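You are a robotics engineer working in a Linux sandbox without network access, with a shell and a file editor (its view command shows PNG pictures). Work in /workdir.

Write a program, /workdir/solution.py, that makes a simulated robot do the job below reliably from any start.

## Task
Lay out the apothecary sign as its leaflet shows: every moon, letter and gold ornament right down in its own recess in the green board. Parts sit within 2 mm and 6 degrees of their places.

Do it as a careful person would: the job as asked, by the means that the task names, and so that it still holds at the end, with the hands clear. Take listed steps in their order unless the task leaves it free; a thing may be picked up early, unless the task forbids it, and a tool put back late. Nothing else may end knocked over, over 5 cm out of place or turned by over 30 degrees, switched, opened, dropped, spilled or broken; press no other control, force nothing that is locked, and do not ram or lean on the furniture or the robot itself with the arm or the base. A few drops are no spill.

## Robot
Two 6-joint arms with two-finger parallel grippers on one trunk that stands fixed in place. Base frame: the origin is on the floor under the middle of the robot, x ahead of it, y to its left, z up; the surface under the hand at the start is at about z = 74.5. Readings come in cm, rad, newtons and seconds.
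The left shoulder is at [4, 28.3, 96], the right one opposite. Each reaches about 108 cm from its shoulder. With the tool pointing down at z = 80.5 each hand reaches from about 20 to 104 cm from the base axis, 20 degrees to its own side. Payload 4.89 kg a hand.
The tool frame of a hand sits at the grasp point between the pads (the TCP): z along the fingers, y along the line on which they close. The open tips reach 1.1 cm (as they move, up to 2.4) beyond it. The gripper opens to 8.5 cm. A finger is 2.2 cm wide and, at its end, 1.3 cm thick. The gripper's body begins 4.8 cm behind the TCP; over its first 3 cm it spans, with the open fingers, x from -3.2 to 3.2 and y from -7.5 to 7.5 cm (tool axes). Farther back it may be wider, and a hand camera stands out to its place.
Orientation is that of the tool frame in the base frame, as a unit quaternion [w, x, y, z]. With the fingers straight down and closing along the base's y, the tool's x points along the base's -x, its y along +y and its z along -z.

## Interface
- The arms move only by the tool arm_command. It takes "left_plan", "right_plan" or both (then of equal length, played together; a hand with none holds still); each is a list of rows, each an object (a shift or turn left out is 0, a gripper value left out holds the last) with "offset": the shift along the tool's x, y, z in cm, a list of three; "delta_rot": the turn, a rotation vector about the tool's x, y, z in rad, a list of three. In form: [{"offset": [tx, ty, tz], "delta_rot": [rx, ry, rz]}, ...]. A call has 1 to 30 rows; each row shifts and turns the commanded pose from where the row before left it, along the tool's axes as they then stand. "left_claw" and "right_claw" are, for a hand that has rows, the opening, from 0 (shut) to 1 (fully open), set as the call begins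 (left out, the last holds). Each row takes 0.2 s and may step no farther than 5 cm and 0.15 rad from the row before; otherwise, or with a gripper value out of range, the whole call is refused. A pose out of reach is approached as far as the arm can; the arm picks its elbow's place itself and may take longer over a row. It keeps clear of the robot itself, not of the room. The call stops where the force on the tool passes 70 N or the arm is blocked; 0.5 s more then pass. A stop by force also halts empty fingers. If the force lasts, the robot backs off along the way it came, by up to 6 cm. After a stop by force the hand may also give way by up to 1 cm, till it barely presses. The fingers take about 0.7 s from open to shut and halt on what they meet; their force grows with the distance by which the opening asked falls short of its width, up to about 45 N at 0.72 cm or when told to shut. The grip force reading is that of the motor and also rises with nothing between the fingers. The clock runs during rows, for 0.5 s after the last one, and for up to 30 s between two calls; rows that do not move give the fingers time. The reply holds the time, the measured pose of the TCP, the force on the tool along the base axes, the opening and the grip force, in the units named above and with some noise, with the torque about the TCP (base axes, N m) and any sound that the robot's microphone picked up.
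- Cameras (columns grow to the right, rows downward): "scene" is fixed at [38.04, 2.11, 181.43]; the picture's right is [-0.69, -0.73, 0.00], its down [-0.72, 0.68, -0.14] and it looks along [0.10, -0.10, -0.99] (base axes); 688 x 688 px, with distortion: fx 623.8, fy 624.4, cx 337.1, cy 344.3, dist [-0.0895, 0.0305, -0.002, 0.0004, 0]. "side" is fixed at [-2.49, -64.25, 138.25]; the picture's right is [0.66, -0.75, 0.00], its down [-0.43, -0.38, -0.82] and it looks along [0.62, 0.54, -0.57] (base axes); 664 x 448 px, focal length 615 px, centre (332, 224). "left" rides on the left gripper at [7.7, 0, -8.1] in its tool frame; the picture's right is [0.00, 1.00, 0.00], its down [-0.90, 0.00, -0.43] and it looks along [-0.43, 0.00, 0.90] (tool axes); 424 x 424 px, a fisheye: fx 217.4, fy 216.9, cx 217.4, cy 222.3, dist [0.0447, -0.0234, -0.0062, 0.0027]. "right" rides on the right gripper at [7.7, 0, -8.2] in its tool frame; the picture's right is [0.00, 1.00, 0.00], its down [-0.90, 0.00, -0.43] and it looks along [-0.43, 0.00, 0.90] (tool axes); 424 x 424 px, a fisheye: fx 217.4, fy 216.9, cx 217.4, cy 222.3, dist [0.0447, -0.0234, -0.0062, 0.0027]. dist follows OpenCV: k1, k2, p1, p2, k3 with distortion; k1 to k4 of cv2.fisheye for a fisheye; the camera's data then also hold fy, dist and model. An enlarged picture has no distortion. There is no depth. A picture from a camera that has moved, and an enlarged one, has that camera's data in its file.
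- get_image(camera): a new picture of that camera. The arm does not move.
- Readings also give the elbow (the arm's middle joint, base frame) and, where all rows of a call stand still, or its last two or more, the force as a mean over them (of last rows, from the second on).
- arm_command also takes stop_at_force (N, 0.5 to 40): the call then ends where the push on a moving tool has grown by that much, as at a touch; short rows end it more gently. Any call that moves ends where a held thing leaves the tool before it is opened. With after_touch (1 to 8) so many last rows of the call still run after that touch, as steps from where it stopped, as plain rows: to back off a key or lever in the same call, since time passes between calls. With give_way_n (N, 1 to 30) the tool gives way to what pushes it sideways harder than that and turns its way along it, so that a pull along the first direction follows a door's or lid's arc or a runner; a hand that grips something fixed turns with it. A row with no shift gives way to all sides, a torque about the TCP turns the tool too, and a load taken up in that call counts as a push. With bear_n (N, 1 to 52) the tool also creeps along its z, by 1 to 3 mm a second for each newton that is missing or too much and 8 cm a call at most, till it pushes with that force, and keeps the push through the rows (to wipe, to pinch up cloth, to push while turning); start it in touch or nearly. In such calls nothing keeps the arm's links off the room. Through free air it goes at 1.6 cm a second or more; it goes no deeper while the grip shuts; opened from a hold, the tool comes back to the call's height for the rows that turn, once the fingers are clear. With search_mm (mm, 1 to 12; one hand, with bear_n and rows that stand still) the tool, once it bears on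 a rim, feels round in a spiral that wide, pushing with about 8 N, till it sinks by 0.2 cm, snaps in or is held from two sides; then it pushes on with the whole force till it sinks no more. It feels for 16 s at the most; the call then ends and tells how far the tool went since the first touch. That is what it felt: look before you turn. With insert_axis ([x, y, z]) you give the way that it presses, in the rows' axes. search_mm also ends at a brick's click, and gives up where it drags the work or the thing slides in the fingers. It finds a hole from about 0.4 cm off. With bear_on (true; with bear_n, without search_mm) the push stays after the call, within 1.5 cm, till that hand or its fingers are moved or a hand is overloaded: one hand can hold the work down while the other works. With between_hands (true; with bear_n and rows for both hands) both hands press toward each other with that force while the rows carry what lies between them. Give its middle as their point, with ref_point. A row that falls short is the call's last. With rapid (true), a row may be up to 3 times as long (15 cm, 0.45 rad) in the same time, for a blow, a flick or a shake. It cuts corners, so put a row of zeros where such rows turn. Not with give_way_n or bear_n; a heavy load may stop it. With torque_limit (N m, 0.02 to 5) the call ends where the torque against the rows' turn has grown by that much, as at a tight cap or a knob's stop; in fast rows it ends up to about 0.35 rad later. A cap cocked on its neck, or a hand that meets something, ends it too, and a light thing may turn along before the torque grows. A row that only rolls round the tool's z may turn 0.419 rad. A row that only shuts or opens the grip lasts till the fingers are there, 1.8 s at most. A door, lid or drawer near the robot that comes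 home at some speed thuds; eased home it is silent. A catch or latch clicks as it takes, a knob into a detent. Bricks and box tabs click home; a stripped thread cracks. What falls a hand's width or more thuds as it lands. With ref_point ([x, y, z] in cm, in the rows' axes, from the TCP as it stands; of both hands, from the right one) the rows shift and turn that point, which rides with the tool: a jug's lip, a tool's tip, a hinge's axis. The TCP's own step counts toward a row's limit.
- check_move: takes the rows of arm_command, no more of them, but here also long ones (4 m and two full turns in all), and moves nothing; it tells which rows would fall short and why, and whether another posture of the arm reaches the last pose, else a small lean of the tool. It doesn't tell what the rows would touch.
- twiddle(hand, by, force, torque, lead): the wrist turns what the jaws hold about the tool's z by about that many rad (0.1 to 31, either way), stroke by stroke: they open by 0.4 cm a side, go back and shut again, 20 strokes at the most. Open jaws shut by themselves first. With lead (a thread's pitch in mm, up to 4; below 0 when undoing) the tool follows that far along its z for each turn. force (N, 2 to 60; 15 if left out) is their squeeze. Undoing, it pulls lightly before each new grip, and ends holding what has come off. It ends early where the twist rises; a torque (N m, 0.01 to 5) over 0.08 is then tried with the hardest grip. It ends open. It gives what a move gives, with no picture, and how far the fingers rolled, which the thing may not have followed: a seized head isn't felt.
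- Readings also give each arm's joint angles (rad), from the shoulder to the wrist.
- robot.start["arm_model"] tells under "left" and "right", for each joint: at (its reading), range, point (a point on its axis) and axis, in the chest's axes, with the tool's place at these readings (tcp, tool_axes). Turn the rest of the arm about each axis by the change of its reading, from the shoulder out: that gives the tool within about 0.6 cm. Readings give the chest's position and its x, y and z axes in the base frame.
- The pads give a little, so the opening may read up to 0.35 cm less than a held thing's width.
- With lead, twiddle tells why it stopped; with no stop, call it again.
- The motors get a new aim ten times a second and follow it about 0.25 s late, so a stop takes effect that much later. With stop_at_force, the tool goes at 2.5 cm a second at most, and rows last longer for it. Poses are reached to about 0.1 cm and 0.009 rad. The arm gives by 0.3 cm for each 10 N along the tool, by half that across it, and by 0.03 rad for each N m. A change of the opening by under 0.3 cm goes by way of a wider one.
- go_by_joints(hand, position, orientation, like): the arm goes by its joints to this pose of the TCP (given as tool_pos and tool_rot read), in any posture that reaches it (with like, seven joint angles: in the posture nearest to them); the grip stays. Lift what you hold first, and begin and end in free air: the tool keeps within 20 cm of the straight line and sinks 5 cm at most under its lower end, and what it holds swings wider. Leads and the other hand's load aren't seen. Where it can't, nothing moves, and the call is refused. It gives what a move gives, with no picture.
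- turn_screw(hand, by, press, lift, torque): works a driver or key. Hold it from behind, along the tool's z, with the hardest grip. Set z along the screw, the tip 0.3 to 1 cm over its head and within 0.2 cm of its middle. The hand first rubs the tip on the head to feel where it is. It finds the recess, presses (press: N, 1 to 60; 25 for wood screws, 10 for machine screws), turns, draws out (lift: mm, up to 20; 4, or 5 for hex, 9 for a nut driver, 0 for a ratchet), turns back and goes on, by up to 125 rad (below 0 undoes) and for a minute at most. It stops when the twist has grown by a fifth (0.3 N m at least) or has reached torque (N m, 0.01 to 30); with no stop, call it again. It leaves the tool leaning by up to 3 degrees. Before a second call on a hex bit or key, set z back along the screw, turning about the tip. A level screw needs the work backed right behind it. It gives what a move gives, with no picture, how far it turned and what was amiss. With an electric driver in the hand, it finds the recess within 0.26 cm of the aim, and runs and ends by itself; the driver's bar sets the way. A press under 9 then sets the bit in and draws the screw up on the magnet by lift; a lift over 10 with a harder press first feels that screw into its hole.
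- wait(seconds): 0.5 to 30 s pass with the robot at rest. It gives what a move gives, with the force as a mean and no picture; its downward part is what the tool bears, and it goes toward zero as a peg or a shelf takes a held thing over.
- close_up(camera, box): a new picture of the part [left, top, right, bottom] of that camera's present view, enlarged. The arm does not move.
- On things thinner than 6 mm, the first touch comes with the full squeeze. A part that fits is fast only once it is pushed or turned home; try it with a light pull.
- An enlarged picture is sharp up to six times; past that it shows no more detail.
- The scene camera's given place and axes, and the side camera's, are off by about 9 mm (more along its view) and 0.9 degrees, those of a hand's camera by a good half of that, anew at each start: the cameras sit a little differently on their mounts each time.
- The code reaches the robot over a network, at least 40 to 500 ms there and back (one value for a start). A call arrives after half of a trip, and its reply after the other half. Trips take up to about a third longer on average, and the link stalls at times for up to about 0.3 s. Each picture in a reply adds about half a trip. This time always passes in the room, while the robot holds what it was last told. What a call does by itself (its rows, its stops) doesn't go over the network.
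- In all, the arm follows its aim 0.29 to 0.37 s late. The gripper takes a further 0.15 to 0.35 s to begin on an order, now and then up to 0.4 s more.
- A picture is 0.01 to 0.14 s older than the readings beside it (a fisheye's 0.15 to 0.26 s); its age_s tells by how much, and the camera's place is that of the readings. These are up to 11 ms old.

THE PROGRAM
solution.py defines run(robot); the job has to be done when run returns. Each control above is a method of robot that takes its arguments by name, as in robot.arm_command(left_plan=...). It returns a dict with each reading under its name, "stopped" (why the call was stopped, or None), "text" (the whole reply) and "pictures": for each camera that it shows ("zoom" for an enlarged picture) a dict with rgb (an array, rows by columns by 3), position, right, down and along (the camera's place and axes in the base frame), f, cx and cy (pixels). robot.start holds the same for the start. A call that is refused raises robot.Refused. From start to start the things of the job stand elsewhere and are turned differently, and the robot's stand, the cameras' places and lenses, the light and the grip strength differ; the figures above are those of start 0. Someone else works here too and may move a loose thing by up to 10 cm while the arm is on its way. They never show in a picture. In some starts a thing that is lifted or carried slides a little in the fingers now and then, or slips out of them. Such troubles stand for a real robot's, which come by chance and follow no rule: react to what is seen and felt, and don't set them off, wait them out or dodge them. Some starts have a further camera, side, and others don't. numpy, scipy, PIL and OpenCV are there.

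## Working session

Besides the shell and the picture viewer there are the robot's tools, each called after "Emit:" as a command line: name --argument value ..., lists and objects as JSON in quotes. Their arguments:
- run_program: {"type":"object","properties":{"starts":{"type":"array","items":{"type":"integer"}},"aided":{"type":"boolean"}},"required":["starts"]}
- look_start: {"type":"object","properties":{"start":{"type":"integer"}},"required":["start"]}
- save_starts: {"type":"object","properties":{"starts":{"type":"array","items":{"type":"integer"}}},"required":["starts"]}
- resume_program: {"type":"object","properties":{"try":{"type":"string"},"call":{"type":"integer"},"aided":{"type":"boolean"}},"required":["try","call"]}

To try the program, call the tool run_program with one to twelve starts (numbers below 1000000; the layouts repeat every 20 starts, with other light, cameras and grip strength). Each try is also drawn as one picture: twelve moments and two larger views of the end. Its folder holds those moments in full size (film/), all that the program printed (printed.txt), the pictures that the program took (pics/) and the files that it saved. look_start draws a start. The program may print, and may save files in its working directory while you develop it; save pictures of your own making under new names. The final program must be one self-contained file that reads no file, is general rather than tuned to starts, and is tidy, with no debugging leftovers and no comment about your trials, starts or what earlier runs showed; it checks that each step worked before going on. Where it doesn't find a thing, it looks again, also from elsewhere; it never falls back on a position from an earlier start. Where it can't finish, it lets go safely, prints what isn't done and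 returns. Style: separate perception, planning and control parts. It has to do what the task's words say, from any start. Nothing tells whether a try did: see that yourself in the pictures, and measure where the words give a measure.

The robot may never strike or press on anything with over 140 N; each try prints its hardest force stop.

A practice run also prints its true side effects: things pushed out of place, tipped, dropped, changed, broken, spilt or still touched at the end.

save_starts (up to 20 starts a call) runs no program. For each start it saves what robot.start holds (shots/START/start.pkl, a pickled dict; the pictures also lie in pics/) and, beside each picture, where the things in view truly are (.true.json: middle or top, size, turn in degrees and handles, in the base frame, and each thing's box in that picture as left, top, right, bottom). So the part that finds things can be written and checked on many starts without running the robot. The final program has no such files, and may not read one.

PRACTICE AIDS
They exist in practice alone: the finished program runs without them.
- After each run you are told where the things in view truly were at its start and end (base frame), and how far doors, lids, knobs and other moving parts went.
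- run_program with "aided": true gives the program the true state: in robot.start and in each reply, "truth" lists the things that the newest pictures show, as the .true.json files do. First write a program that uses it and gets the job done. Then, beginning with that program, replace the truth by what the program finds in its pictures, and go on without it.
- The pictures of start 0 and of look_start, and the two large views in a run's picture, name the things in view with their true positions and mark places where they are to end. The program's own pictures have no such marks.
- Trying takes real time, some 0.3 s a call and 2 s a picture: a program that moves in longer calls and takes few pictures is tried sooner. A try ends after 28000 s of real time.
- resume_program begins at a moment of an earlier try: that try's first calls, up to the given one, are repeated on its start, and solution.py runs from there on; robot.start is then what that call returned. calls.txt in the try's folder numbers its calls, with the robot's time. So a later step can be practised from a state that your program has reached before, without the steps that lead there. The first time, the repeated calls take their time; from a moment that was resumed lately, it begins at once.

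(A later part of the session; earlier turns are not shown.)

```bash
cd /workdir && cat src/50_control.py && cat dev/debug.py && cat dev/gather.py
```

```text
# ======================================================================================
# Control
# ======================================================================================

FLIP = rigid(turn=(0, np.pi, 0))  # from a hand's frame to its tool frame, and back
ROWS_PER_CALL = 30
POSE_SCATTER = 0.035  # with which the arm reaches a commanded pose


class Camera:
    def __init__(self, robot, name):
        self.robot, self.name = robot, name
        self.lens = robot.start["pictures"][name]
        self.error = np.eye(4)

    def whole(self):
        return View(self.robot.get_image(camera=self.name)["pictures"][self.name], self.error)

    def close_up(self, spot, radius, reported=None):
        """An enlarged view of a level disc; the whole view if the disc is out of it."""
        pose = (camera_pose(self.lens) if reported is None else reported) @ self.error
        pixels = to_pixels(self.lens, carry(inverse(pose), spot + at_height(circle(radius), 0)))
        size = np.array(self.lens["rgb"].shape[1::-1])
        low, high = np.clip(pixels.min(0), 0, size), np.clip(pixels.max(0) + 1, 0, size)
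        if (high - low).min() < 20:
            return self.whole()
        reply = self.robot.close_up(camera=self.name, box=[int(edge) for edge in (*low, *high)])
        return View(reply["pictures"]["zoom"], self.error)


class Hand:
    """One arm. Rows are relative to the commanded pose, which is followed here as the aim."""

    def __init__(self, robot, side):
        self.robot, self.side, self.reply = robot, side, robot.start
        self.bias = np.zeros(3)  # what the readings lack to agree with the pictures' data
        self.camera = Camera(robot, side)
        self.mount = inverse(self.pose) @ camera_pose(self.camera.lens)
        self.aim, self.aim_variance = self.pose, 0.2 ** 2
        self.stopped = False  # whether something cut its last motion short

    def reading(self, name):
        return self.reply[f"{self.side}_{name}"]

    @property
    def pose(self):
        w, x, y, z = self.reading("tool_rot")
        turn = Rotation.from_quat([x, y, z, w]).as_rotvec()
        return rigid(self.reading("tool_pos") + self.bias, turn) @ FLIP

    @property
    def opening(self):
        return float(self.reading("gripper_width"))

    @property
    def force(self):
        return np.array(self.reply.get(f"{self.side}_mean force", self.reading("ft_force")))

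    def pose_in(self, view):
        """The pose as a picture's data give it, which is finer than the readings."""
        return view.reported @ inverse(self.mount)

    def learn_mount(self, poses, views):
        """Tell the camera's place from the readings' bias, by views at several turns."""
        cameras = [view.reported for view in views]
        terms = np.concatenate([np.c_[camera[:3, :3], -np.eye(3, 2)] for camera in cameras])
        gaps = np.concatenate([pose[:3, 3] - camera[:3, 3] for pose, camera in zip(poses, cameras)])
        solution = np.linalg.lstsq(terms, gaps, rcond=None)[0]
        turns = [(inverse(camera) @ pose)[:3, :3] for pose, camera in zip(poses, cameras)]
        self.mount = inverse(rigid(solution[:3], Rotation.from_matrix(turns).mean().as_rotvec()))
        self.bias[:2] += solution[3:]
        self.aim = rigid((*solution[3:], 0)) @ self.aim

    def look(self, spot, radius):
        return self.camera.close_up(np.asarray(spot), radius, self.pose @ self.mount)

    def look_past(self, spot, radius, held=np.zeros((0, 3))):
        """A view without what the gripper, and points of a held part in its frame, hide."""
        view = self.look(spot, radius)
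        wide = self.opening / 2 + FINGER_THICKNESS + 0.3
        corners = np.array([(-1.4, wide, -2.7), (1.4, wide, -2.7), (-2.2, wide + 3, 1),
                            (-3.5, 7.5, 4.8), (3.5, 7.5, 4.8)])
        hiding = np.concatenate([corners, corners * [1, -1, 1], held])
        view.ignore(carry(self.pose_in(view), hiding))
        return view

    def command(self, rows, opening=None, **options):
        if opening is not None:
            options[f"{self.side}_claw"] = float(np.clip(opening / FULL_OPENING, 0, 1))
        self.reply = self.robot.arm_command(**{f"{self.side}_plan": rows}, **options)
        return not self.reply["stopped"]

    def follow(self, poses, opening=None, **options):
        """Go through these poses. True if nothing stopped the hand; it is at rest either way."""
        steps = [inverse(a @ FLIP) @ b @ FLIP for a, b in zip([self.aim] + poses, poses)]
        rows = [{"offset": step[:3, 3].tolist(), "delta_rot": turn_of(step).tolist()}
                for step in steps]
        self.stopped = not all(self.command(rows[first:first + ROWS_PER_CALL], opening, **options)
                               for first in range(0, len(rows), ROWS_PER_CALL))
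        if self.stopped:
            self.reply = self.robot.wait(seconds=0.6)
        return not self.stopped

    def move(self, *stops, pace=4.0, opening=None, **options):
        """Go through free air, coming to rest at each stop. True if the hand got there."""
        poses = []
        for start, stop in zip((self.aim,) + stops, stops):
            poses += between(self.side, start, stop, pace) + [stop] * 2
        free = self.follow(poses, opening, **options)
        miss = inverse(stops[-1]) @ self.pose
        error = max(np.linalg.norm(miss[:3, 3]), 17 * np.linalg.norm(turn_of(miss)))
        if not free or error > 0.5:
            self.aim, self.aim_variance = self.pose, 0.1 ** 2
            return free and error < 1
        self.aim_variance += (0.002 * apart(self.aim, stops[-1])) ** 2 + 0.01 ** 2
        trust = self.aim_variance / (self.aim_variance + POSE_SCATTER ** 2)
        self.aim = stops[-1] @ rigid(trust * miss[:3, 3], 0.25 * turn_of(miss))
        self.aim_variance *= 1 - trust
        return True

    def advance(self, goal, force, pace):
        """Go straight to a pose nearby, or till something resists. True if nothing did."""
        way = (goal - self.aim)[:3, 3]
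        poses = between(self.side, self.aim, goal, pace) + [goal] * 3
        free = self.follow(poses, stop_at_force=force)
        short = 0 if free else (goal - self.pose)[:3, 3] @ way / (way @ way + 1e-9)
        self.aim = rigid(-short * way) @ goal
        return free

    def lower(self, z, force, pace):
        return self.advance(lifted_to(self.aim, z), force, pace)

    def wipe(self, shift, force):
        """Go sideways while pressing down with this force."""
        poses = between(self.side, self.aim, rigid(shift) @ self.aim, 0.25)
        self.follow([self.aim] * 4 + poses, bear_n=force)
        self.aim, self.aim_variance = self.pose, 0.2 ** 2

    def rise(self, z):
        """Go straight up to this height, if the hand is below it. True if it got there."""
        return self.aim[2, 3] > z - 0.1 or self.move(lifted_to(self.aim, z), pace=1.5)

    def retreat(self, back, z):
        """Draw the fingers back to a pose nearby, then go up to this height."""
        self.move(back, lifted_to(back, max(z, back[2, 3])), pace=1.5)

    def grip(self, opening):
        self.command([{}] * 6, opening)


# ---------------- development logging ----------------
import time as _time, traceback as _tb
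np.set_printoptions(suppress=True, precision=2, linewidth=200)
_LIMIT=1100
def _p(T): return 'None' if T is None else '(%.2f %.2f %.2f y%.1f t%.1f)'%(*T[:3,3],np.degrees(yaw_of(T)),np.degrees(tilt_of(T)))
def _v(a,k=1): return '['+' '.join('%.1f'%(x*k) for x in a)+']'
_n=[0]
def _log(*a): print('[%d]'%_n[0],*a)
def _wrap(owner,name,after,before=None):
    f=owner[name] if isinstance(owner,dict) else getattr(owner,name)
    def g(*a,**k):
        if before: before(*a,**k)
        r=f(*a,**k)
        try: after(r,*a,**k)
        except Exception as e: print('logfail',name,repr(e))
        return r
    if isinstance(owner,dict): owner[name]=g
    else: setattr(owner,name,g)
_G=globals(); _S={}
_wrap(_G,'calibrate',lambda r,*a:_log('calib',r[0][:3,3].round(3),(turn_of(r[0])*57.3).round(2),_p(r[1]),round(r[2],3)))
_wrap(Job,'calibrate_cameras',lambda r,j:[_log('CAM',k,c.error.round(6).tolist(),m.round(6).tolist()) for k,c,m in [(s,h.camera,h.mount) for s,h in j.hands.items()]+[('scene',j.scene,np.eye(4))]])
_wrap(Hand,'learn_mount',lambda r,h,*a:_log('mount',h.mount[:3,3],h.bias))
_wrap(_G,'find_leaflet',lambda r,*a:_log('leaflet',_p(r)))
_wrap(_G,'find_board',lambda r,*a:_log('find_board',_p(r),'q%.2f'%_S['fit'][0].quality))
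_wrap(_G,'free_spot',lambda r,*a:_log('  free_spot',_p(r)))
def _plan(j,p,s,r): _log('PLAN',p.shape.name,_p(p.pose),'%s g%s w%.2f o%.2f m%.2f s%.2f %s'%(r.side,_p(r.grasp.pose),r.grasp.width,r.opening,r.grasp.merit,r.score,('ASIDE' if r.grasp.up else 'ROLL ASIDE') if r.place is None else ''))
_wrap(Job,'drag',lambda r,j,h,p:_log('DRAG',p.shape.name,_p(_S['dr']),'->',_p(p.pose)),lambda j,h,p:_S.update(dr=p.pose))
_wrap(Job,'touch',lambda r,j,h,p:_log('  touch %.1f'%(r*10),_v(h.force)))
_wrap(Hand,'wipe',lambda r,h,*a:_log('  wipe',_p(h.pose),_v(h.force)))
_wrap(_G,'minimize',lambda r,*a,**k:_S.update(part=Part(None,None,-r.fun)))
_wrap(Job,'survey',lambda r,j:_log('SURVEY',len(j.table.loose),[(p.shape.name[-6:],round(p.likeness,2)) for p in j.table.loose if p.likeness<0.8]))
_wrap(Job,'check_hold',lambda r,j:_log('  hold' if r else '  SLID hold',_p(j.hold.pose),'l%.2f'%_S['part'].likeness,'d',_v(j.hold.pose[:2,3]-_S['h'][:2,3],10),'%.1f'%np.degrees(wrap(yaw_of(j.hold.pose)-yaw_of(_S['h']))),'w',j.hold.hand.opening,j.hold.hand.reading('gripper_force')),lambda j:_S.update(h=j.hold.pose.copy()))
_wrap(Job,'pick',lambda r,j,p,s,pl:r or _log('  PICK FAILED w',j.hands[pl.side].opening),_plan)
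_wrap(Job,'convey',lambda r,j,*a:r or _log('  LOST'))
_wrap(Job,'locate',lambda r,j,h,p,v:(r and apart(p.pose,_S['lp'])<.6) or _log('  LOCATE',r,h.side,p.shape.name,_p(_S['lp']),'->',_p(p.pose)),lambda j,h,p,v:_S.update(lp=p.pose))
_wrap(_G,'find_tumbled',lambda r,v,s,spot:_log('  tumbled',s.name,len(v),spot,*['%s %.2f'%(_p(x.pose),x.likeness) for x in sorted(r,key=lambda x:-x.likeness)[:3]]))
_wrap(_G,'find_pale',lambda r,v,s,*a:_log('  pale',*['%s %.2f'%(_p(x.pose),x.likeness) for x in sorted(r,key=lambda x:-x.likeness)[:2]]))
_wrap(Job,'examine',lambda r,j,p,s:_log('  EXAMINE',r,j.nearer_hand(rigid(s)).side,p.shape.name,s,_p(p.pose)),lambda *a:_S.update(tri=[]))
_wrap(_G,'find_changes',lambda r,*a:_log('  changes',*[_v(x[:2]) for x in r]))
_wrap(Job,'measure',lambda r,j,h,p:_log('  measure' if r else '  MEASURE FAILED',h.side,p.shape.name,_p(p.pose),'d',_v((p.pose-_S['m'])[:3,3],10),'l',*['%.2f'%l for l in sorted(_S['tri'])[-2:]]),lambda j,h,p:_S.update(m=p.pose.copy(),tri=[]))
_wrap(_G,'triangulate',lambda r,*a,**k:_S['tri'].append(r.likeness))
_wrap(Job,'put_down',lambda r,j,*a:_log('  PUT DOWN'))
_wrap(Job,'insert',lambda r,*a:r or _log('  INSERT FAILED'))
_wrap(Job,'accept',lambda r,j,h,s,p:(r or j.table.on_board(p)) and _log('  seated' if r else '  NOT SEATED'))
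_wrap(Job,'review',lambda r,j:_log('review',_p(j.table.board),[s.shape.name for s in j.table.empty],' '.join('%.2f/%.1f'%x for x in _S['rev'][-17:])),lambda j:_S.update(rev=[]))
_wrap(_G,'inspect',lambda r,v,s,g,*a,**k:(_S.update(part=r),_S.setdefault('rev',[]).append((r.likeness,10*apart(r.pose,g)))))
_wrap(_G,'align',lambda r,*a:_S.update(fit=(r,a[1])))
_wrap(Job,'sight_recess',lambda r,j,s:_log('  board' if r else '  BOARD GONE',_p(_S['fit'][0].pose),'q%.2f n%d'%(_S['fit'][0].quality,len(_S['fit'][0].points)),'d',_v((_S['fit'][0].pose@s.pose-_S['fit'][1]@s.pose)[:2,3],10)))
_wrap(Hand,'advance',lambda r,h,g,force,pace:(force>6 or (not r and force==4)) and _log('  lower' if r else '  TOUCH',force,_v((h.pose-h.aim)[:2,3],10),'short %.1f'%((h.pose-g)[2,3]*10),_v(h.force)))
_wrap(Hand,'command',lambda r,h,*a,**k:r or 'as much as was asked' in h.reply['stopped'] or _S.update(stop=h.reply['stopped']) or _log('  STOP',h.reply['stopped'][:62],'w',h.opening,_p(h.pose)))
_wrap(Hand,'move',lambda r,h,*s,**k:r or 'left the tool' in _S.pop('stop','') or _log('  MOVE MISSED',_p(s[-1]),_p(h.pose)))
_wrap(Hand,'grip',lambda r,h,o:max(abs(h.pose[2,3]-_S['gz']),abs(h.pose[2,3]-h.aim[2,3])/2)>0.07 and _log('  GRIP z-aim %.1f -> %.1f'%((_S['gz']-h.aim[2,3])*10,(h.pose[2,3]-h.aim[2,3])*10),'w',h.opening,_v(h.force)),lambda h,o:_S.update(gz=h.pose[2,3]))
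class _Over(BaseException): pass
class _Counted:
    def __init__(s,r): s._r=r
    def __getattr__(s,k):
        v=getattr(s._r,k)
        if k in('arm_command','close_up','get_image','wait','check_move'):
            def g(**a):
                _n[0]+=1
                if _n[0]>_LIMIT: raise _Over()
                r=v(**a); _S['truth']=r.get('truth') or _S.get('truth'); return r
            return g
        return v
_wrap(_G,'eased',lambda r,*a:_log('  EASED',_p(r)))
_jdo=[None]
_run=run
def run(robot):
    t=_time.process_time(); d=Job.do
    def do(j):
        try: d(j)
        except Exception: print(_tb.format_exc()[-1200:]); raise
    Job.do=do
    try: _run(_Counted(robot))
    except _Over: print('OVER')
    except Exception: print(_tb.format_exc()[-1200:])
    print('cpu',round(_time.process_time()-t)); print('\n'.join(['.'*99]*22))

# ---- lets parts go over the board while moving, and records the views of how they land
_LIMIT=1100
def _true(shape,near):
    k=shape.name.lower()
    names={'crescent':'crescent moon','thin crescent':'thin crescent moon','thick crescent':'thick crescent moon'}
    c=[x for x in _S.get('truth') or [] if x['name']==names.get(k,k) or x['name']=='sign '+k]
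    return min(c,key=lambda x:np.linalg.norm(np.array(x['centre'][:2])-near)) if c else None
def _fling(j,seat,part,rng):
    t=j.table; part.pose=t.stance(part); plan=plan_transfer(t,part,seat,[])
    if plan is None or not j.pick(part,seat,plan): return None
    h=j.hold; hand=h.hand
    for _ in range(99):
        s=SEATS[rng.integers(3,14)]; xy=(t.board@s.pose)[:2,3]+rng.normal(0,.7,2); a=rng.uniform(0,6.3); d=np.array([np.cos(a),np.sin(a),0])
        goal=h.hand_for(level(*xy,0,rng.uniform(0,6.3)),t.height+CARRY_HEIGHT+.3)@rigid(turn=(rng.normal(0,.2),rng.normal(0,.1),0))
        if reaches(hand.side,goal) and abs(twist(hand.side,goal))<2.2 and clearance(goal,8,t.leaflet_points(),4)>6: break
    if j.convey(rigid(-2.5*d)@goal):
        hand.move(rigid(4*d)@raised(goal,1),pace=1.7,opening=h.grasp.width+.5)
        j.hold=None; hand.retreat(hand.aim,t.height+LOOK_HEIGHT)
    j.park(); j.scene.whole(); x=_true(part.shape,xy)
    return x
def _do(j):
    j.sight_board(); j.calibrate_cameras(); j.survey(); t=j.table
    rng=np.random.default_rng(int(abs(t.board[0,3]*1e4))%99991)
    pass
    for i,n in CASES:
        seat=SEATS[i]; part=None if seat in t.filled else j.part_for(seat)
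        if part is None or not j.locate(j.nearer_hand(part.pose),part,vantage(t,nearer_side(part.pose),part.pose,LOOK_HEIGHT)): continue
        for k in range(n):
            x=_fling(j,seat,part,rng)
            if x is None: _log('NO FLING'); break
            c=np.array(x['centre'])
            if min(x['tilt'],180-x['tilt'])<3 and part.shape.axis:
                flip=x['tilt']>90; part.pose=level(*c[:2],x['foot_top_z'][0],np.radians(x['yaw'])); h=j.nearer_hand(part.pose)
                j.travel(h,vantage(t,h.side,part.pose,LOOK_HEIGHT)); v=h.look(c,5)
                r=sort_out(find_parts(v,levelled(part.pose),1.5,[part.shape]),[part.shape])
                if r: part.adopt(r[0]); _log('FLAT'); continue
            part.pose=level(*c[:2],t.height,0); ok=j.examine(part,c+[*rng.normal(0,.3,2),0])
            x=_true(part.shape,c[:2]) or x
            good=ok and np.linalg.norm(carry(part.pose,[0,0,.65])-x['centre'])<.5
            _log('SAMPLE',{'shape':part.shape.name,'truth':x,'good':bool(good),'board':t.board.round(4).tolist(),'others':[(p.shape.name,p.pose.round(3).tolist()) for p in t.parts if p is not part]})
            if not good: t.loose.remove(part); break
            tried=[]; k=0
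            while part is not None and k<5 and tilt_of(part.pose)>SLIGHT_TILT:
                _loc=Job.locate; Job.locate=lambda *a:True; j.attempt(seat,part,tried); Job.locate=_loc; k+=1
                if not j.locate(j.nearer_hand(part.pose),part,vantage(t,nearer_side(part.pose),part.pose,LOOK_HEIGHT)): _log('GONE'); part=None
                else: _log('AFTER',k,part.shape.name,t.lies_flat(part),_p(part.pose),_true(part.shape,part.pose[:2,3]))
            if part is None or k==5: break
        j.fill(seat); _log('FILLED',seat.shape.name,seat in t.filled)
Job.do=_do
```

```bash
cd /workdir && sed -n 1,310p src/10_kit.py | cut -c1-140 | awk 'NR<130 || NR>200' ; grep -n '\[6[2-9][0-9]\]\|\[7[0-2][0-9]\]' runs/030_start19/printed.txt | cut -c1-220 | head -70
```

```text
"""Lay out the apothecary sign: every moon, letter and gold ornament into its own recess.

Sections: geometry, the kit, perception, planning, control and the job.
Lengths are in cm and angles in rad; a pose is a 4 x 4 matrix in the base frame.
"""
from copy import copy
from dataclasses import dataclass, field, replace
from functools import cached_property, lru_cache
from itertools import product

import cv2
import numpy as np
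from scipy import fft
from scipy.ndimage import gaussian_filter1d, map_coordinates, maximum_filter
from scipy.optimize import least_squares, minimize
from scipy.spatial import cKDTree
from scipy.spatial.transform import Rotation

# ======================================================================================
# Geometry
# ======================================================================================


def rigid(shift=(0, 0, 0), turn=(0, 0, 0)):
    """The pose with this shift and this rotation vector."""
    pose = np.eye(4)
    pose[:3, :3] = Rotation.from_rotvec(turn).as_matrix()
    pose[:3, 3] = shift
    return pose


def level(x, y, z, yaw):
    return rigid((x, y, z), (0, 0, yaw))


def raised(pose, by):
    return rigid((0, 0, by)) @ pose


def lifted_to(pose, z):
    return raised(pose, z - pose[2, 3])


def levelled(pose, z=None):
    """The pose without its tilt, and at another height if one is given."""
    return level(*pose[:2, 3], pose[2, 3] if z is None else z, yaw_of(pose))


def turn_of(pose):
    return Rotation.from_matrix(pose[:3, :3]).as_rotvec()


def yaw_of(pose):
    return float(np.arctan2(pose[1, 0], pose[0, 0]))


def tilt_of(pose, axis=2):
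    """How far one of the pose's axes is from pointing up."""
    return float(np.arccos(np.clip(pose[2, axis], -1, 1)))


def wrap(angle):
    return (angle + np.pi) % (2 * np.pi) - np.pi


def inverse(pose):
    return np.linalg.inv(pose)


def at_height(points, z):
    return np.concatenate([points, np.full(points.shape[:-1] + (1,), float(z))], axis=-1)


def carry(pose, points):
    """Points (flat ones lie at z = 0) taken from the pose's frame to its parent's."""
    points = np.asarray(points, float)
    if points.shape[-1] == 2:
        points = at_height(points, 0)
    return points @ pose[:3, :3].T + pose[:3, 3]


def apart(a, b):
    """The level distance between two poses."""
    return float(np.linalg.norm(a[:2, 3] - b[:2, 3]))


def circle(radius, count=16):
    angles = np.linspace(0, 2 * np.pi, count, endpoint=False)
    return radius * np.c_[np.cos(angles), np.sin(angles)]


def trace(starts, ends, step):
    """Evenly spread points on these segments, with the normals to their right."""
    sides = ends - starts
    lengths = np.linalg.norm(sides, axis=1)
    reached = np.cumsum(lengths)
    marks = np.arange(step / 2, reached[-1], step)
    index = np.searchsorted(reached, marks)
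    along = sides[index] / lengths[index, None]
    points = ends[index] - along * (reached[index] - marks)[:, None]
    return points, np.c_[along[:, 1], -along[:, 0]]


def trace_loops(loops, step):
    return trace(np.concatenate(loops), np.concatenate([np.roll(p, -1, 0) for p in loops]), step)


def hull_of(points):
    return cv2.convexHull(np.float32(points))[:, 0].astype(float)


def distance_to(polygon, points):
    """The distance of flat points from a polygon, negative inside it."""
    sides = np.roll(polygon, -1, 0) - polygon
    rel = points[..., None, :] - polygon
    share = np.clip((rel * sides).sum(-1) / (sides * sides).sum(-1), 0, 1)
    distance = np.linalg.norm(rel - share[..., None] * sides, axis=-1).min(-1)
    spans = (rel[..., 1] < 0) != (rel[..., 1] < sides[:, 1])
    left = (sides[:, 0] * rel[..., 1] > sides[:, 1] * rel[..., 0]) == (sides[:, 1] > 0)
    return np.where((spans & left).sum(-1) % 2 == 1, -distance, distance)


# ======================================================================================
# The kit. Outlines run anticlockwise and are written in tenths of a millimetre.
# A part's frame is under its middle; the board's is on its top face, with y up the sign.
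# ======================================================================================

BOARD_THICKNESS = 1.1
RECESS_DEPTH = 0.5
        return sum(cv2.arcLength(np.float32(loop), True) for loop in [self.outline] + self.holes)

    @property
    def mirror(self):
        """The reflection that exchanges its two faces."""
        return rigid((0, 0, self.height)) @ np.diag([1, 1, -1, 1])

    def face_up(self, pose):
        """A pose of it, told with the higher face as the top if either will do."""
        if pose[2, 2] > 0 or self.axis is None:
            return pose
        return pose @ rigid((0, 0, self.height), np.pi * np.array(self.axis))


FULL = Shape("full moon", moon_outline(1), period=0)
GIBBOUS = Shape("gibbous moon", moon_outline(0.5))
HALF = Shape("half moon", moon_outline(0))
THICK = Shape("thick crescent", moon_outline(-0.25))
CRESCENT = Shape("crescent", moon_outline(-0.455))
THIN = Shape("thin crescent", moon_outline(-0.64))
A = Shape("letter A", points_of("""
    -149,-152 -114,-165 -84,-165 -55,-86 55,-86 84,-165 114,-165 149,-152 31,165 -31,165"""),
          [points_of("0,56 28,-18 -28,-18")], axis=(0, 1, 0))
E = Shape("letter E", points_of("""
    -125,-165 125,-165 125,-99 -59,-99 -59,-33 88,-33 88,33 -59,33 -59,99 125,99 125,165
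    -125,165"""))
F = Shape("letter F", points_of("""
    -125,-165 -59,-165 -59,-33 88,-33 88,33 -59,33 -59,99 125,99 125,165 -125,165"""),
          axis=None)
I = Shape("letter I", points_of("""
    -85,-165 85,-165 85,-99 33,-99 33,99 85,99 85,165 -85,165 -85,99 -33,99 -33,-99 -85,-99"""),
          period=np.pi)
R = Shape("letter R", points_of("""
    -130,-165 -64,-165 -64,-43 -33,-43 72,-165 99,-165 130,-138 130,-131 44,-32 80,-6 102,24
    110,60 102,98 79,129 49,149 8,165 -130,165"""),
          [points_of("-64,99 -2,98 32,84 43,62 32,38 -2,24 -64,23")], axis=None)
S = Shape("letter S", points_of("""
    -77,130 -112,88 -102,40 -52,-13 29,-47 67,-73 54,-86 24,-102 -21,-92 -103,-57 -129,-118
    -33,-160 9,-166 54,-152 95,-126 129,-89 122,-42 73,7 -13,43 -40,69 -15,86 9,94 99,62
    125,121 41,162 -2,166"""), axis=None)
CREST = Shape("gold crest", points_of("""
    -386,-133 -377,-190 -359,-208 350,-250 368,-242 379,-228 386,-208 385,-166 355,-95 183,115
    74,219 39,243 5,250 -40,241 -176,142 -334,-34 -369,-88"""), gold=True, axis=None)
LEFT_SCROLL = Shape("left gold scroll", points_of("""
    293,197 247,237 212,248 -79,221 -116,195 -175,131 -276,-77 -293,-134 -309,-207 -294,-231
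    -254,-248 -219,-245 -138,-212 42,-111 259,42 293,76 306,105 309,129 307,163"""),
                    gold=True, axis=None)
RIGHT_SCROLL = Shape("right gold scroll", points_of("""
    -284,207 -309,160 -310,119 -300,87 -273,53 -240,28 -25,-123 141,-213 224,-246 248,-248
    283,-237 305,-222 310,-197 308,-176 231,25 171,139 116,207 75,230 -208,248 -252,233"""),
                     gold=True, axis=None)


@dataclass(eq=False)
class Seat:
    """A recess: the shape that it takes and where that lies on the board."""
    shape: Shape
    x: float
    y: float

    @property
    def pose(self):
        return level(self.x, self.y, -RECESS_DEPTH, 0)


# The leaflet's steps. Within a step, parts that need room at their sides come first.
STEPS = [
    [Seat(HALF, -2.98, -5.93), Seat(GIBBOUS, -8.18, -6.19), Seat(FULL, -12.98, -6.72)],
    [Seat(THIN, 12.58, -6.77), Seat(CRESCENT, 7.44, -6.22), Seat(THICK, 2.24, -5.95)],
    [Seat(S, 9.86, -0.5), Seat(A, -6.48, -0.5), Seat(E, 5.92, -0.5), Seat(I, 3.13, -0.5),
     Seat(R, 0.26, -0.5), Seat(E, -3.09, -0.5), Seat(F, -9.7, -0.5), Seat(A, 0, 4.3)],
    [Seat(CREST, 0, 9.61), Seat(LEFT_SCROLL, -9.81, 5.47), Seat(RIGHT_SCROLL, 9.82, 5.47)],
]
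SEATS = [seat for step in STEPS for seat in step]
SHAPES = list(dict.fromkeys(seat.shape for seat in SEATS))

_HALF_BOARD = points_of("""
    1800,-1404 1800,-4 1720,120 1580,160 1528,381 1403,600 1257,674 1101,862 880,958 618,960
    507,997 403,1159 204,1257""")
BOARD_OUTLINE = np.concatenate([_HALF_BOARD, [[0, 13.96]], _HALF_BOARD[::-1] * [-1, 1]])
BEADING = [points_of("1610,-1330 1750,-1330 1750,-50 1610,-50") * [side, 1] for side in (1, -1)]
BEADING_HEIGHT = 0.25

# The printed word: its field, and its straight edges (two points each, white on their left).
PRINT_FIELD = points_of("-1400,-1280 1400,-1280 1400,-1020 -1400,-1020")
PRINT = points_of("""
    -1301,-1031 -1385,-1251 -1326,-1164 -1292,-1074 -1328,-1197 -1248,-1197 -1279,-1083
    -1250,-1163 -1152,-1251 -1235,-1031 -1232,-1283 -1137,-1283 -1085,-1059 -1085,-1250
    -1005,-1021 -1105,-1021 -1106,-1283 -991,-1284 -1024,-1144 -1023,-1058 -468,-1053
    -468,-1244 -496,-1282 -375,-1282 -320,-1020 -551,-1021 -404,-1244 -405,-1058 -263,-1053
    -263,-1168 -188,-1020 -283,-1020 -274,-1283 -179,-1282 -116,-1282 -11,-1282 -17,-1020
    -107,-1020 -30,-1245 -30,-1060 47,-1058 47,-1248 225,-1019 35,-1020 34,-1282 239,-1282
    210,-1258 125,-1260 677,-1029 593,-1248 653,-1161 685,-1076 697,-1077 727,-1157 828,-1248
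    744,-1028 755,-1280 840,-1280 894,-1051 894,-1246 872,-1280 978,-1280 991,-1018 886,-1018
    958,-1134 958,-1054 998,-1182 1055,-1270 1112,-1250 1059,-1177 1260,-1020 1150,-1018
    1175,-1054 1242,-1171 1290,-1132 1246,-1054 1217,-1282 1332,-1282 1349,-1052 1304,-1136
    1315,-1169 1377,-1055""").reshape(-1, 2, 2)

# The leaflet is a card that leans back. Its frame is on the table under the middle of its
# lower edge, with y to the back. Its print is given coarsely, from dark (#) to white (.).
LEAFLET_FACE = rigid((0, 0, 0.6), (np.radians(60), 0, 0))
LEAFLET_WIDTH, LEAFLET_HEIGHT = 42.0, 29.7
LEAFLET_PRINT = """
    ....+..+.++.................  .+++++.++++.................  ......++.+.+.++.+.+.++......
    .....+++......+......+......  ............+++++++.........  .........+++++++++++....+...
    ..+##+..+++++++++++++.++++..  .######.+++++++++++++++++#+.  .######.+++++++++++++++++++.
    .....++.+++++++++++++....++.  ..................+++.......  +++++++..........+++++++++..
    ............+.........+.....  .........+####+.....+###+...  ..+++...+#######...#######..
    ..++++..#########.########+.  .++++++.########+.#########.  .++++++.+++#####+.#########.
    ..................#########.  ..................+++++++++.""".split()
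179:[625]   tumbled thin crescent 6 [58.74 24.53 76.8 ] (58.25 24.52 75.73 y84.6 t38.0) 0.81 (58.25 24.52 75.73 y84.6 t38.0) 0.81 (58.34 23.47 75.68 y85.4 t68.0) 0.59
180:[625]   EXAMINE True left thin crescent [58.74 24.53 76.2 ] (58.25 24.52 75.73 y84.6 t38.0)
181:[625] SAMPLE {'shape': 'thin crescent', 'truth': {'name': 'thin crescent moon', 'centre': [58.4, 24.8, 76.2], 'size': [1.2, 3.7, 1.3], 'yaw': 85.0, 'tilt': 140, 'foot_top_z': [75.0, 77.3]}, 'good': True, 'board': [[0
182:[625]   NOT SEATED
183:[629]   touch -1.7 [-0.0 -0.2 0.7]
184:[630]   wipe (61.02 24.79 78.84 y87.7 t0.1) [0.3 -0.1 -0.6]
185:[631] DRAG thin crescent (58.25 24.52 75.73 y84.6 t38.0) -> (60.75 24.52 75.73 y84.6 t38.0)
186:[635]   MEASURE FAILED left thin crescent (60.75 24.52 75.73 y84.6 t38.0) d [0.0 0.0 0.0] l -0.09
187:[647]   tumbled thin crescent 6 [60.75 24.52 76.8 ] (58.39 24.38 75.86 y86.5 t49.4) 0.80 (58.18 24.22 75.90 y88.6 t57.1) 0.56 (58.61 24.40 76.82 y68.1 t79.2) 0.35
188:[647]   EXAMINE True left thin crescent [60.75 24.52 75.73] (58.39 24.38 75.86 y86.5 t49.4)
189:[647]   LOCATE True left thin crescent (60.75 24.52 75.73 y84.6 t38.0) -> (58.39 24.38 75.86 y86.5 t49.4)
190:[647] AFTER 1 thin crescent False (58.39 24.38 75.86 y86.5 t49.4) {'name': 'thin crescent moon', 'centre': [58.5, 24.9, 76.2], 'size': [1.2, 3.7, 1.3], 'yaw': 85.0, 'tilt': 137, 'foot_top_z': [75.0, 77.3]}
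191:[647]   NOT SEATED
192:[651]   touch -1.9 [-0.1 -0.2 0.4]
193:[652]   wipe (61.04 24.88 78.77 y87.7 t0.2) [-0.2 -0.1 0.2]
194:[653] DRAG thin crescent (58.39 24.38 75.86 y86.5 t49.4) -> (60.89 24.38 75.86 y86.5 t49.4)
195:[657]   MEASURE FAILED left thin crescent (60.89 24.38 75.86 y86.5 t49.4) d [0.0 0.0 0.0] l 0.00
196:[669]   tumbled thin crescent 6 [60.89 24.38 76.8 ] (58.41 24.54 75.72 y83.8 t40.9) 0.82 (58.59 23.94 76.00 y66.4 t67.1) 0.58 (58.81 24.61 76.72 y71.5 t67.5) 0.51
197:[669]   EXAMINE True left thin crescent [60.89 24.38 75.86] (58.41 24.54 75.72 y83.8 t40.9)
198:[669]   LOCATE True left thin crescent (60.89 24.38 75.86 y86.5 t49.4) -> (58.41 24.54 75.72 y83.8 t40.9)
199:[669] AFTER 2 thin crescent False (58.41 24.54 75.72 y83.8 t40.9) {'name': 'thin crescent moon', 'centre': [58.6, 24.9, 76.2], 'size': [1.2, 3.7, 1.3], 'yaw': 84.0, 'tilt': 137, 'foot_top_z': [75.0, 77.3]}
200:[669]   NOT SEATED
201:[673]   touch -2.1 [-0.2 -0.1 1.0]
202:[674]   wipe (60.94 25.02 78.83 y87.7 t0.0) [1.0 0.8 1.2]
203:[675] DRAG thin crescent (58.41 24.54 75.72 y83.8 t40.9) -> (60.91 24.54 75.72 y83.8 t40.9)
204:[679]   MEASURE FAILED left thin crescent (60.91 24.54 75.72 y83.8 t40.9) d [0.0 0.0 0.0] l -0.13
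205:[691]   tumbled thin crescent 6 [60.91 24.54 76.8 ] (58.43 24.58 75.70 y82.3 t41.1) 0.84 (58.43 24.58 75.70 y82.4 t41.1) 0.84 (58.31 24.35 75.90 y85.2 t54.9) 0.64
206:[691]   EXAMINE True left thin crescent [60.91 24.54 75.72] (58.43 24.58 75.70 y82.3 t41.1)
207:[691]   LOCATE True left thin crescent (60.91 24.54 75.72 y83.8 t40.9) -> (58.43 24.58 75.70 y82.3 t41.1)
208:[691] AFTER 3 thin crescent False (58.43 24.58 75.70 y82.3 t41.1) {'name': 'thin crescent moon', 'centre': [58.6, 24.9, 76.2], 'size': [1.2, 3.7, 1.3], 'yaw': 83.0, 'tilt': 137, 'foot_top_z': [75.0, 77.3]}
209:[691]   NOT SEATED
210:[695]   touch -1.6 [-0.2 0.2 0.8]
211:[696]   wipe (61.09 25.11 78.81 y88.1 t0.0) [0.7 -0.7 0.2]
212:[697] DRAG thin crescent (58.43 24.58 75.70 y82.3 t41.1) -> (60.93 24.58 75.70 y82.3 t41.1)
213:[701]   MEASURE FAILED left thin crescent (60.93 24.58 75.70 y82.3 t41.1) d [0.0 0.0 0.0] l -0.12
214:[713]   tumbled thin crescent 6 [60.93 24.58 76.8 ] (58.48 24.62 75.76 y81.5 t41.8) 0.80 (58.89 24.49 76.51 y65.9 t67.1) 0.50 (58.62 23.17 75.27 y88.8 t69.0) 0.44
215:[713]   EXAMINE True left thin crescent [60.93 24.58 75.7 ] (58.48 24.62 75.76 y81.5 t41.8)
216:[713]   LOCATE True left thin crescent (60.93 24.58 75.70 y82.3 t41.1) -> (58.48 24.62 75.76 y81.5 t41.8)
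217:[713] AFTER 4 thin crescent False (58.48 24.62 75.76 y81.5 t41.8) {'name': 'thin crescent moon', 'centre': [58.7, 24.9, 76.2], 'size': [1.2, 3.7, 1.3], 'yaw': 82.0, 'tilt': 136, 'foot_top_z': [75.0, 77.3]}
218:[713]   NOT SEATED
219:[717]   touch -1.9 [0.0 0.0 1.0]
220:[718]   wipe (61.14 25.03 78.91 y87.7 t0.3) [0.6 -0.1 -0.5]
221:[719] DRAG thin crescent (58.48 24.62 75.76 y81.5 t41.8) -> (60.98 24.62 75.76 y81.5 t41.8)
222:[723]   MEASURE FAILED left thin crescent (60.98 24.62 75.76 y81.5 t41.8) d [0.0 0.0 0.0] l 0.00
```

```bash
cd /workdir && cat dev/t34.py; grep -n 'SAMPLE' runs/030_start19/printed.txt | sed -n '$p' | cut -c1-2500; grep -n 'leaflet' runs/030_start19/printed.txt | head -3; sed -n 130,200p src/10_kit.py
```

```text
from rl import *
s=5
tr=truth(s); tb=[t for t in tr if 'board' in t['name']][0]
B=level(tb['centre'][0],tb['centre'][1],75.6,np.radians(tb['yaw']))
t=Table(B,level(85.3,-3.7,74.5,np.radians(-93.6)))
t.extent=hull_of(np.array([[48,35],[81,25],[74,-32],[60,-43],[48,-34]]))
def rest(T,shape,z): return raised(T,z-carry(T,shape.body)[:,2].min())
cases=eval(sys.argv[1])
for name in sys.argv[2:]:
  for spin,tilt,z in cases:
    xy=(62,27) if z==74.5 else (62,3)
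    sh=BY[name]; seat=[x for x in SEATS if x.shape is sh][0]
    p=Part(sh,rest(level(*xy,0,0.4)@rigid(turn=(np.radians(tilt),0,0))@level(0,0,0,np.radians(spin)),sh,z)); t.loose=[p]
    t0=time.time(); pl=plan_transfer(t,p,seat,[]); t1=time.time()
    if pl is None: print(name,spin,tilt,z,None); continue
    held=sh.face_up(inverse(pl.grasp.pose)); laid=laying(sh,held,pl.grasp.width,pl.grasp.up); g=free_spot(t,p,seat,pl.side,held,pl.grasp)
    loc=carry(inverse(pl.grasp.pose),skin(sh,.1)[0])+[0,0,tip_depth(pl.grasp.width)]
    print('%-14s%4d%4d %.1f'%(name,spin,tilt,z),pl.side[0],'w%.2f p%.2f m%.2f s%.2f'%(pl.grasp.width,purchase(loc)[2],pl.grasp.merit,pl.score),'pick t%.0f'%np.degrees(tilt_of(p.pose@pl.grasp.pose)),'c',carry(inverse(pl.grasp.pose),sh.centre)+[0,0,tip_depth(pl.grasp.width)],'put',g is not None and 't%.0f'%np.degrees(tilt_of(g)),'rest %.0f over %.0f'%(np.degrees(tilt_of(laid)),np.degrees(sh.tipping-tilt_of(laid))),'low %.2f'%carry(laid,sh.body)[:,2].min(),'%.1fs %.1fs'%(t1-t0,time.time()-t1),flush=True)
310:[971] SAMPLE {'shape': 'thick crescent', 'truth': {'name': 'thick crescent moon', 'centre': [56.2, 26.0, 76.6], 'size': [1.9, 4.3, 1.3], 'yaw': 53.0, 'tilt': 90, 'foot_top_z': [75.4, 77.7]}, 'good': True, 'board': [[0.0131, 0.9999, 0.0, 60.1436], [-0.9999, 0.0131, 0.0, 14.0228], [0.0, 0.0, 1.0, 75.5966], [0.0, 0.0, 0.0, 1.0]], 'others': [('letter E', [[-0.05, 0.999, 0.0, 51.316], [-0.999, -0.05, 0.0, -19.499], [0.0, 0.0, 1.0, 74.497], [0.0, 0.0, 0.0, 1.0]]), ('letter E', [[-0.633, 0.775, 0.0, 52.608], [-0.775, -0.633, 0.0, 52.118], [0.0, 0.0, 1.0, 74.497], [0.0, 0.0, 0.0, 1.0]]), ('letter R', [[0.958, -0.286, 0.0, 42.046], [0.286, 0.958, 0.0, 39.762], [0.0, 0.0, 1.0, 74.497], [0.0, 0.0, 0.0, 1.0]]), ('letter S', [[-0.148, 0.989, 0.0, 59.247], [-0.989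, -0.148, 0.0, -8.534], [0.0, 0.0, 1.0, 74.497], [0.0, 0.0, 0.0, 1.0]]), ('right gold scroll', [[-0.992, 0.123, 0.0, 64.722], [-0.123, -0.992, 0.0, 39.085], [0.0, 0.0, 1.0, 74.497], [0.0, 0.0, 0.0, 1.0]]), ('letter F', [[-0.379, 0.925, 0.0, 49.2], [-0.925, -0.379, 0.0, 37.386], [0.0, 0.0, 1.0, 74.497], [0.0, 0.0, 0.0, 1.0]]), ('letter A', [[-0.51, 0.86, 0.0, 62.115], [-0.86, -0.51, 0.0, 48.682], [0.0, 0.0, 1.0, 74.497], [0.0, 0.0, 0.0, 1.0]]), ('letter A', [[0.302, -0.953, 0.0, 45.44], [0.953, 0.302, 0.0, -25.6], [0.0, 0.0, 1.0, 74.497], [0.0, 0.0, 0.0, 1.0]]), ('gibbous moon', [[0.454, 0.891, 0.0, 42.835], [-0.891, 0.454, 0.0, -17.599], [0.0, 0.0, 1.0, 74.497], [0.0, 0.0, 0.0, 1.0]]), ('letter I', [[0.992, -0.129, 0.0, 52.172], [0.129, 0.992, 0.0, -12.632], [0.0, 0.0, 1.0, 74.497], [0.0, 0.0, 0.0, 1.0]]), ('full moon', [[0.999, -0.036, 0.0, 40.706], [0.036, 0.999, 0.0, 52.362], [0.0, 0.0, 1.0, 74.497], [0.0, 0.0, 0.0, 1.0]]), ('left gold scroll', [[-0.165, 0.986, 0.0, 73.131], [-0.986, -0.165, 0.0, -22.356], [0.0, 0.0, 1.0, 74.497], [0.0, 0.0, 0.0, 1.0]]), ('gold crest', [[0.644, 0.765, 0.0, 74.756], [-0.765, 0.644, 0.0, 42.034], [0.0, 0.0, 1.0, 74.497], [0.0, 0.0, 0.0, 1.0]]), ('thin crescent', [[0.232, -0.819, 0.524, 61.674], [0.558, 0.554, 0.618, 24.999], [-0.797, 0.149, 0.586, 75.852], [0.0, 0.0, 0.0, 1.0]]), ('half moon', [[0.013, 1.0, 0.0, 54.175], [-1.0, 0.013, 0.0, 16.925], [0.0, 0.0, 1.0, 75.097], [0.0, 0.0, 0.0, 1.0]]), ('crescent', [[0.013, 1.0, 0.0, 54.022], [-1.0, 0.013, 0.0, 6.502], [0.0, 0.0, 1.0, 75.097], [0.0, 0.0, 0.0, 1.0]])]}
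2:[3] leaflet (76.00 6.33 74.50 y-89.8 t0.0)
14:[35] leaflet (77.00 8.33 74.50 y-89.8 t0.0)
PLAY = 0.075  # between a part and the wall of its recess
BEVEL = 0.08  # on the top edges of the parts and the rims of the recesses


def points_of(text):
    return np.array([pair.split(",") for pair in text.split()], float) / 100


def moon_outline(phase, radius=2.2, tip=0.19, scale=200):
    """A half disc joined to (phase > 0) or hollowed by a half ellipse, with rounded tips."""
    disc = circle(radius, 180)
    disc[disc[:, 0] > 0, 0] *= phase
    middle = radius + 2 * tip
    mask = np.zeros((int(2 * middle * scale),) * 2, np.uint8)
    cv2.fillPoly(mask, [np.round((disc + middle) * scale * 16).astype(np.int32)], 1, shift=4)
    rounding = cv2.getStructuringElement(cv2.MORPH_ELLIPSE, (2 * round(tip * scale) + 1,) * 2)
    mask = cv2.morphologyEx(mask, cv2.MORPH_OPEN, rounding)
    contour = cv2.findContours(mask, cv2.RETR_EXTERNAL, cv2.CHAIN_APPROX_NONE)[0][0]
    smooth = gaussian_filter1d(contour.astype(np.float32), 5, axis=0, mode="wrap")
    outline = cv2.approxPolyDP(smooth, 1.2, True)[::-1, 0] / scale
    return outline - (outline.min(0) + outline.max(0)) / 2


@dataclass(eq=False)
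class Shape:
    name: str
    outline: np.ndarray
    holes: list = field(default_factory=list)
    period: float = 2 * np.pi  # the least turn after which it looks the same; 0 if round
    gold: bool = False
    axis: tuple = (1, 0, 0)  # about which it can be turned over and look the same, if any
    foot: float = 0  # the height from which its walls can be seen

    @cached_property
    def sunk(self):
        """The same as it shows in its recess."""
        return replace(self, foot=0.7 * RECESS_DEPTH)

    @property
    def height(self):
        """The height of the upright walls."""
        return 1.2 if self.gold else 1.3

    @property
    def top(self):
        """The height with any relief."""
        return 1.43 if self.gold else 1.3

    @cached_property
    def body(self):
        """Points that span it: its outline on the underside, then on top."""
        return np.concatenate([at_height(self.outline, z) for z in (0, self.top)])

    @cached_property
    def centre(self):
        """Its centre of mass."""
        moments = cv2.moments(np.float32(self.outline))
        return np.array([moments["m10"] / moments["m00"], moments["m01"] / moments["m00"],
                         self.height / 2])

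    @cached_property
    def tipping(self):
        """The tilt under which it falls flat, whichever way it rolls as it falls."""
        return np.arctan2(-distance_to(hull_of(self.outline), self.centre[:2]), self.height / 2)

    @cached_property
    def radius(self):
        return float(np.linalg.norm(self.outline, axis=1).max())

    @property
    def perimeter(self):
```

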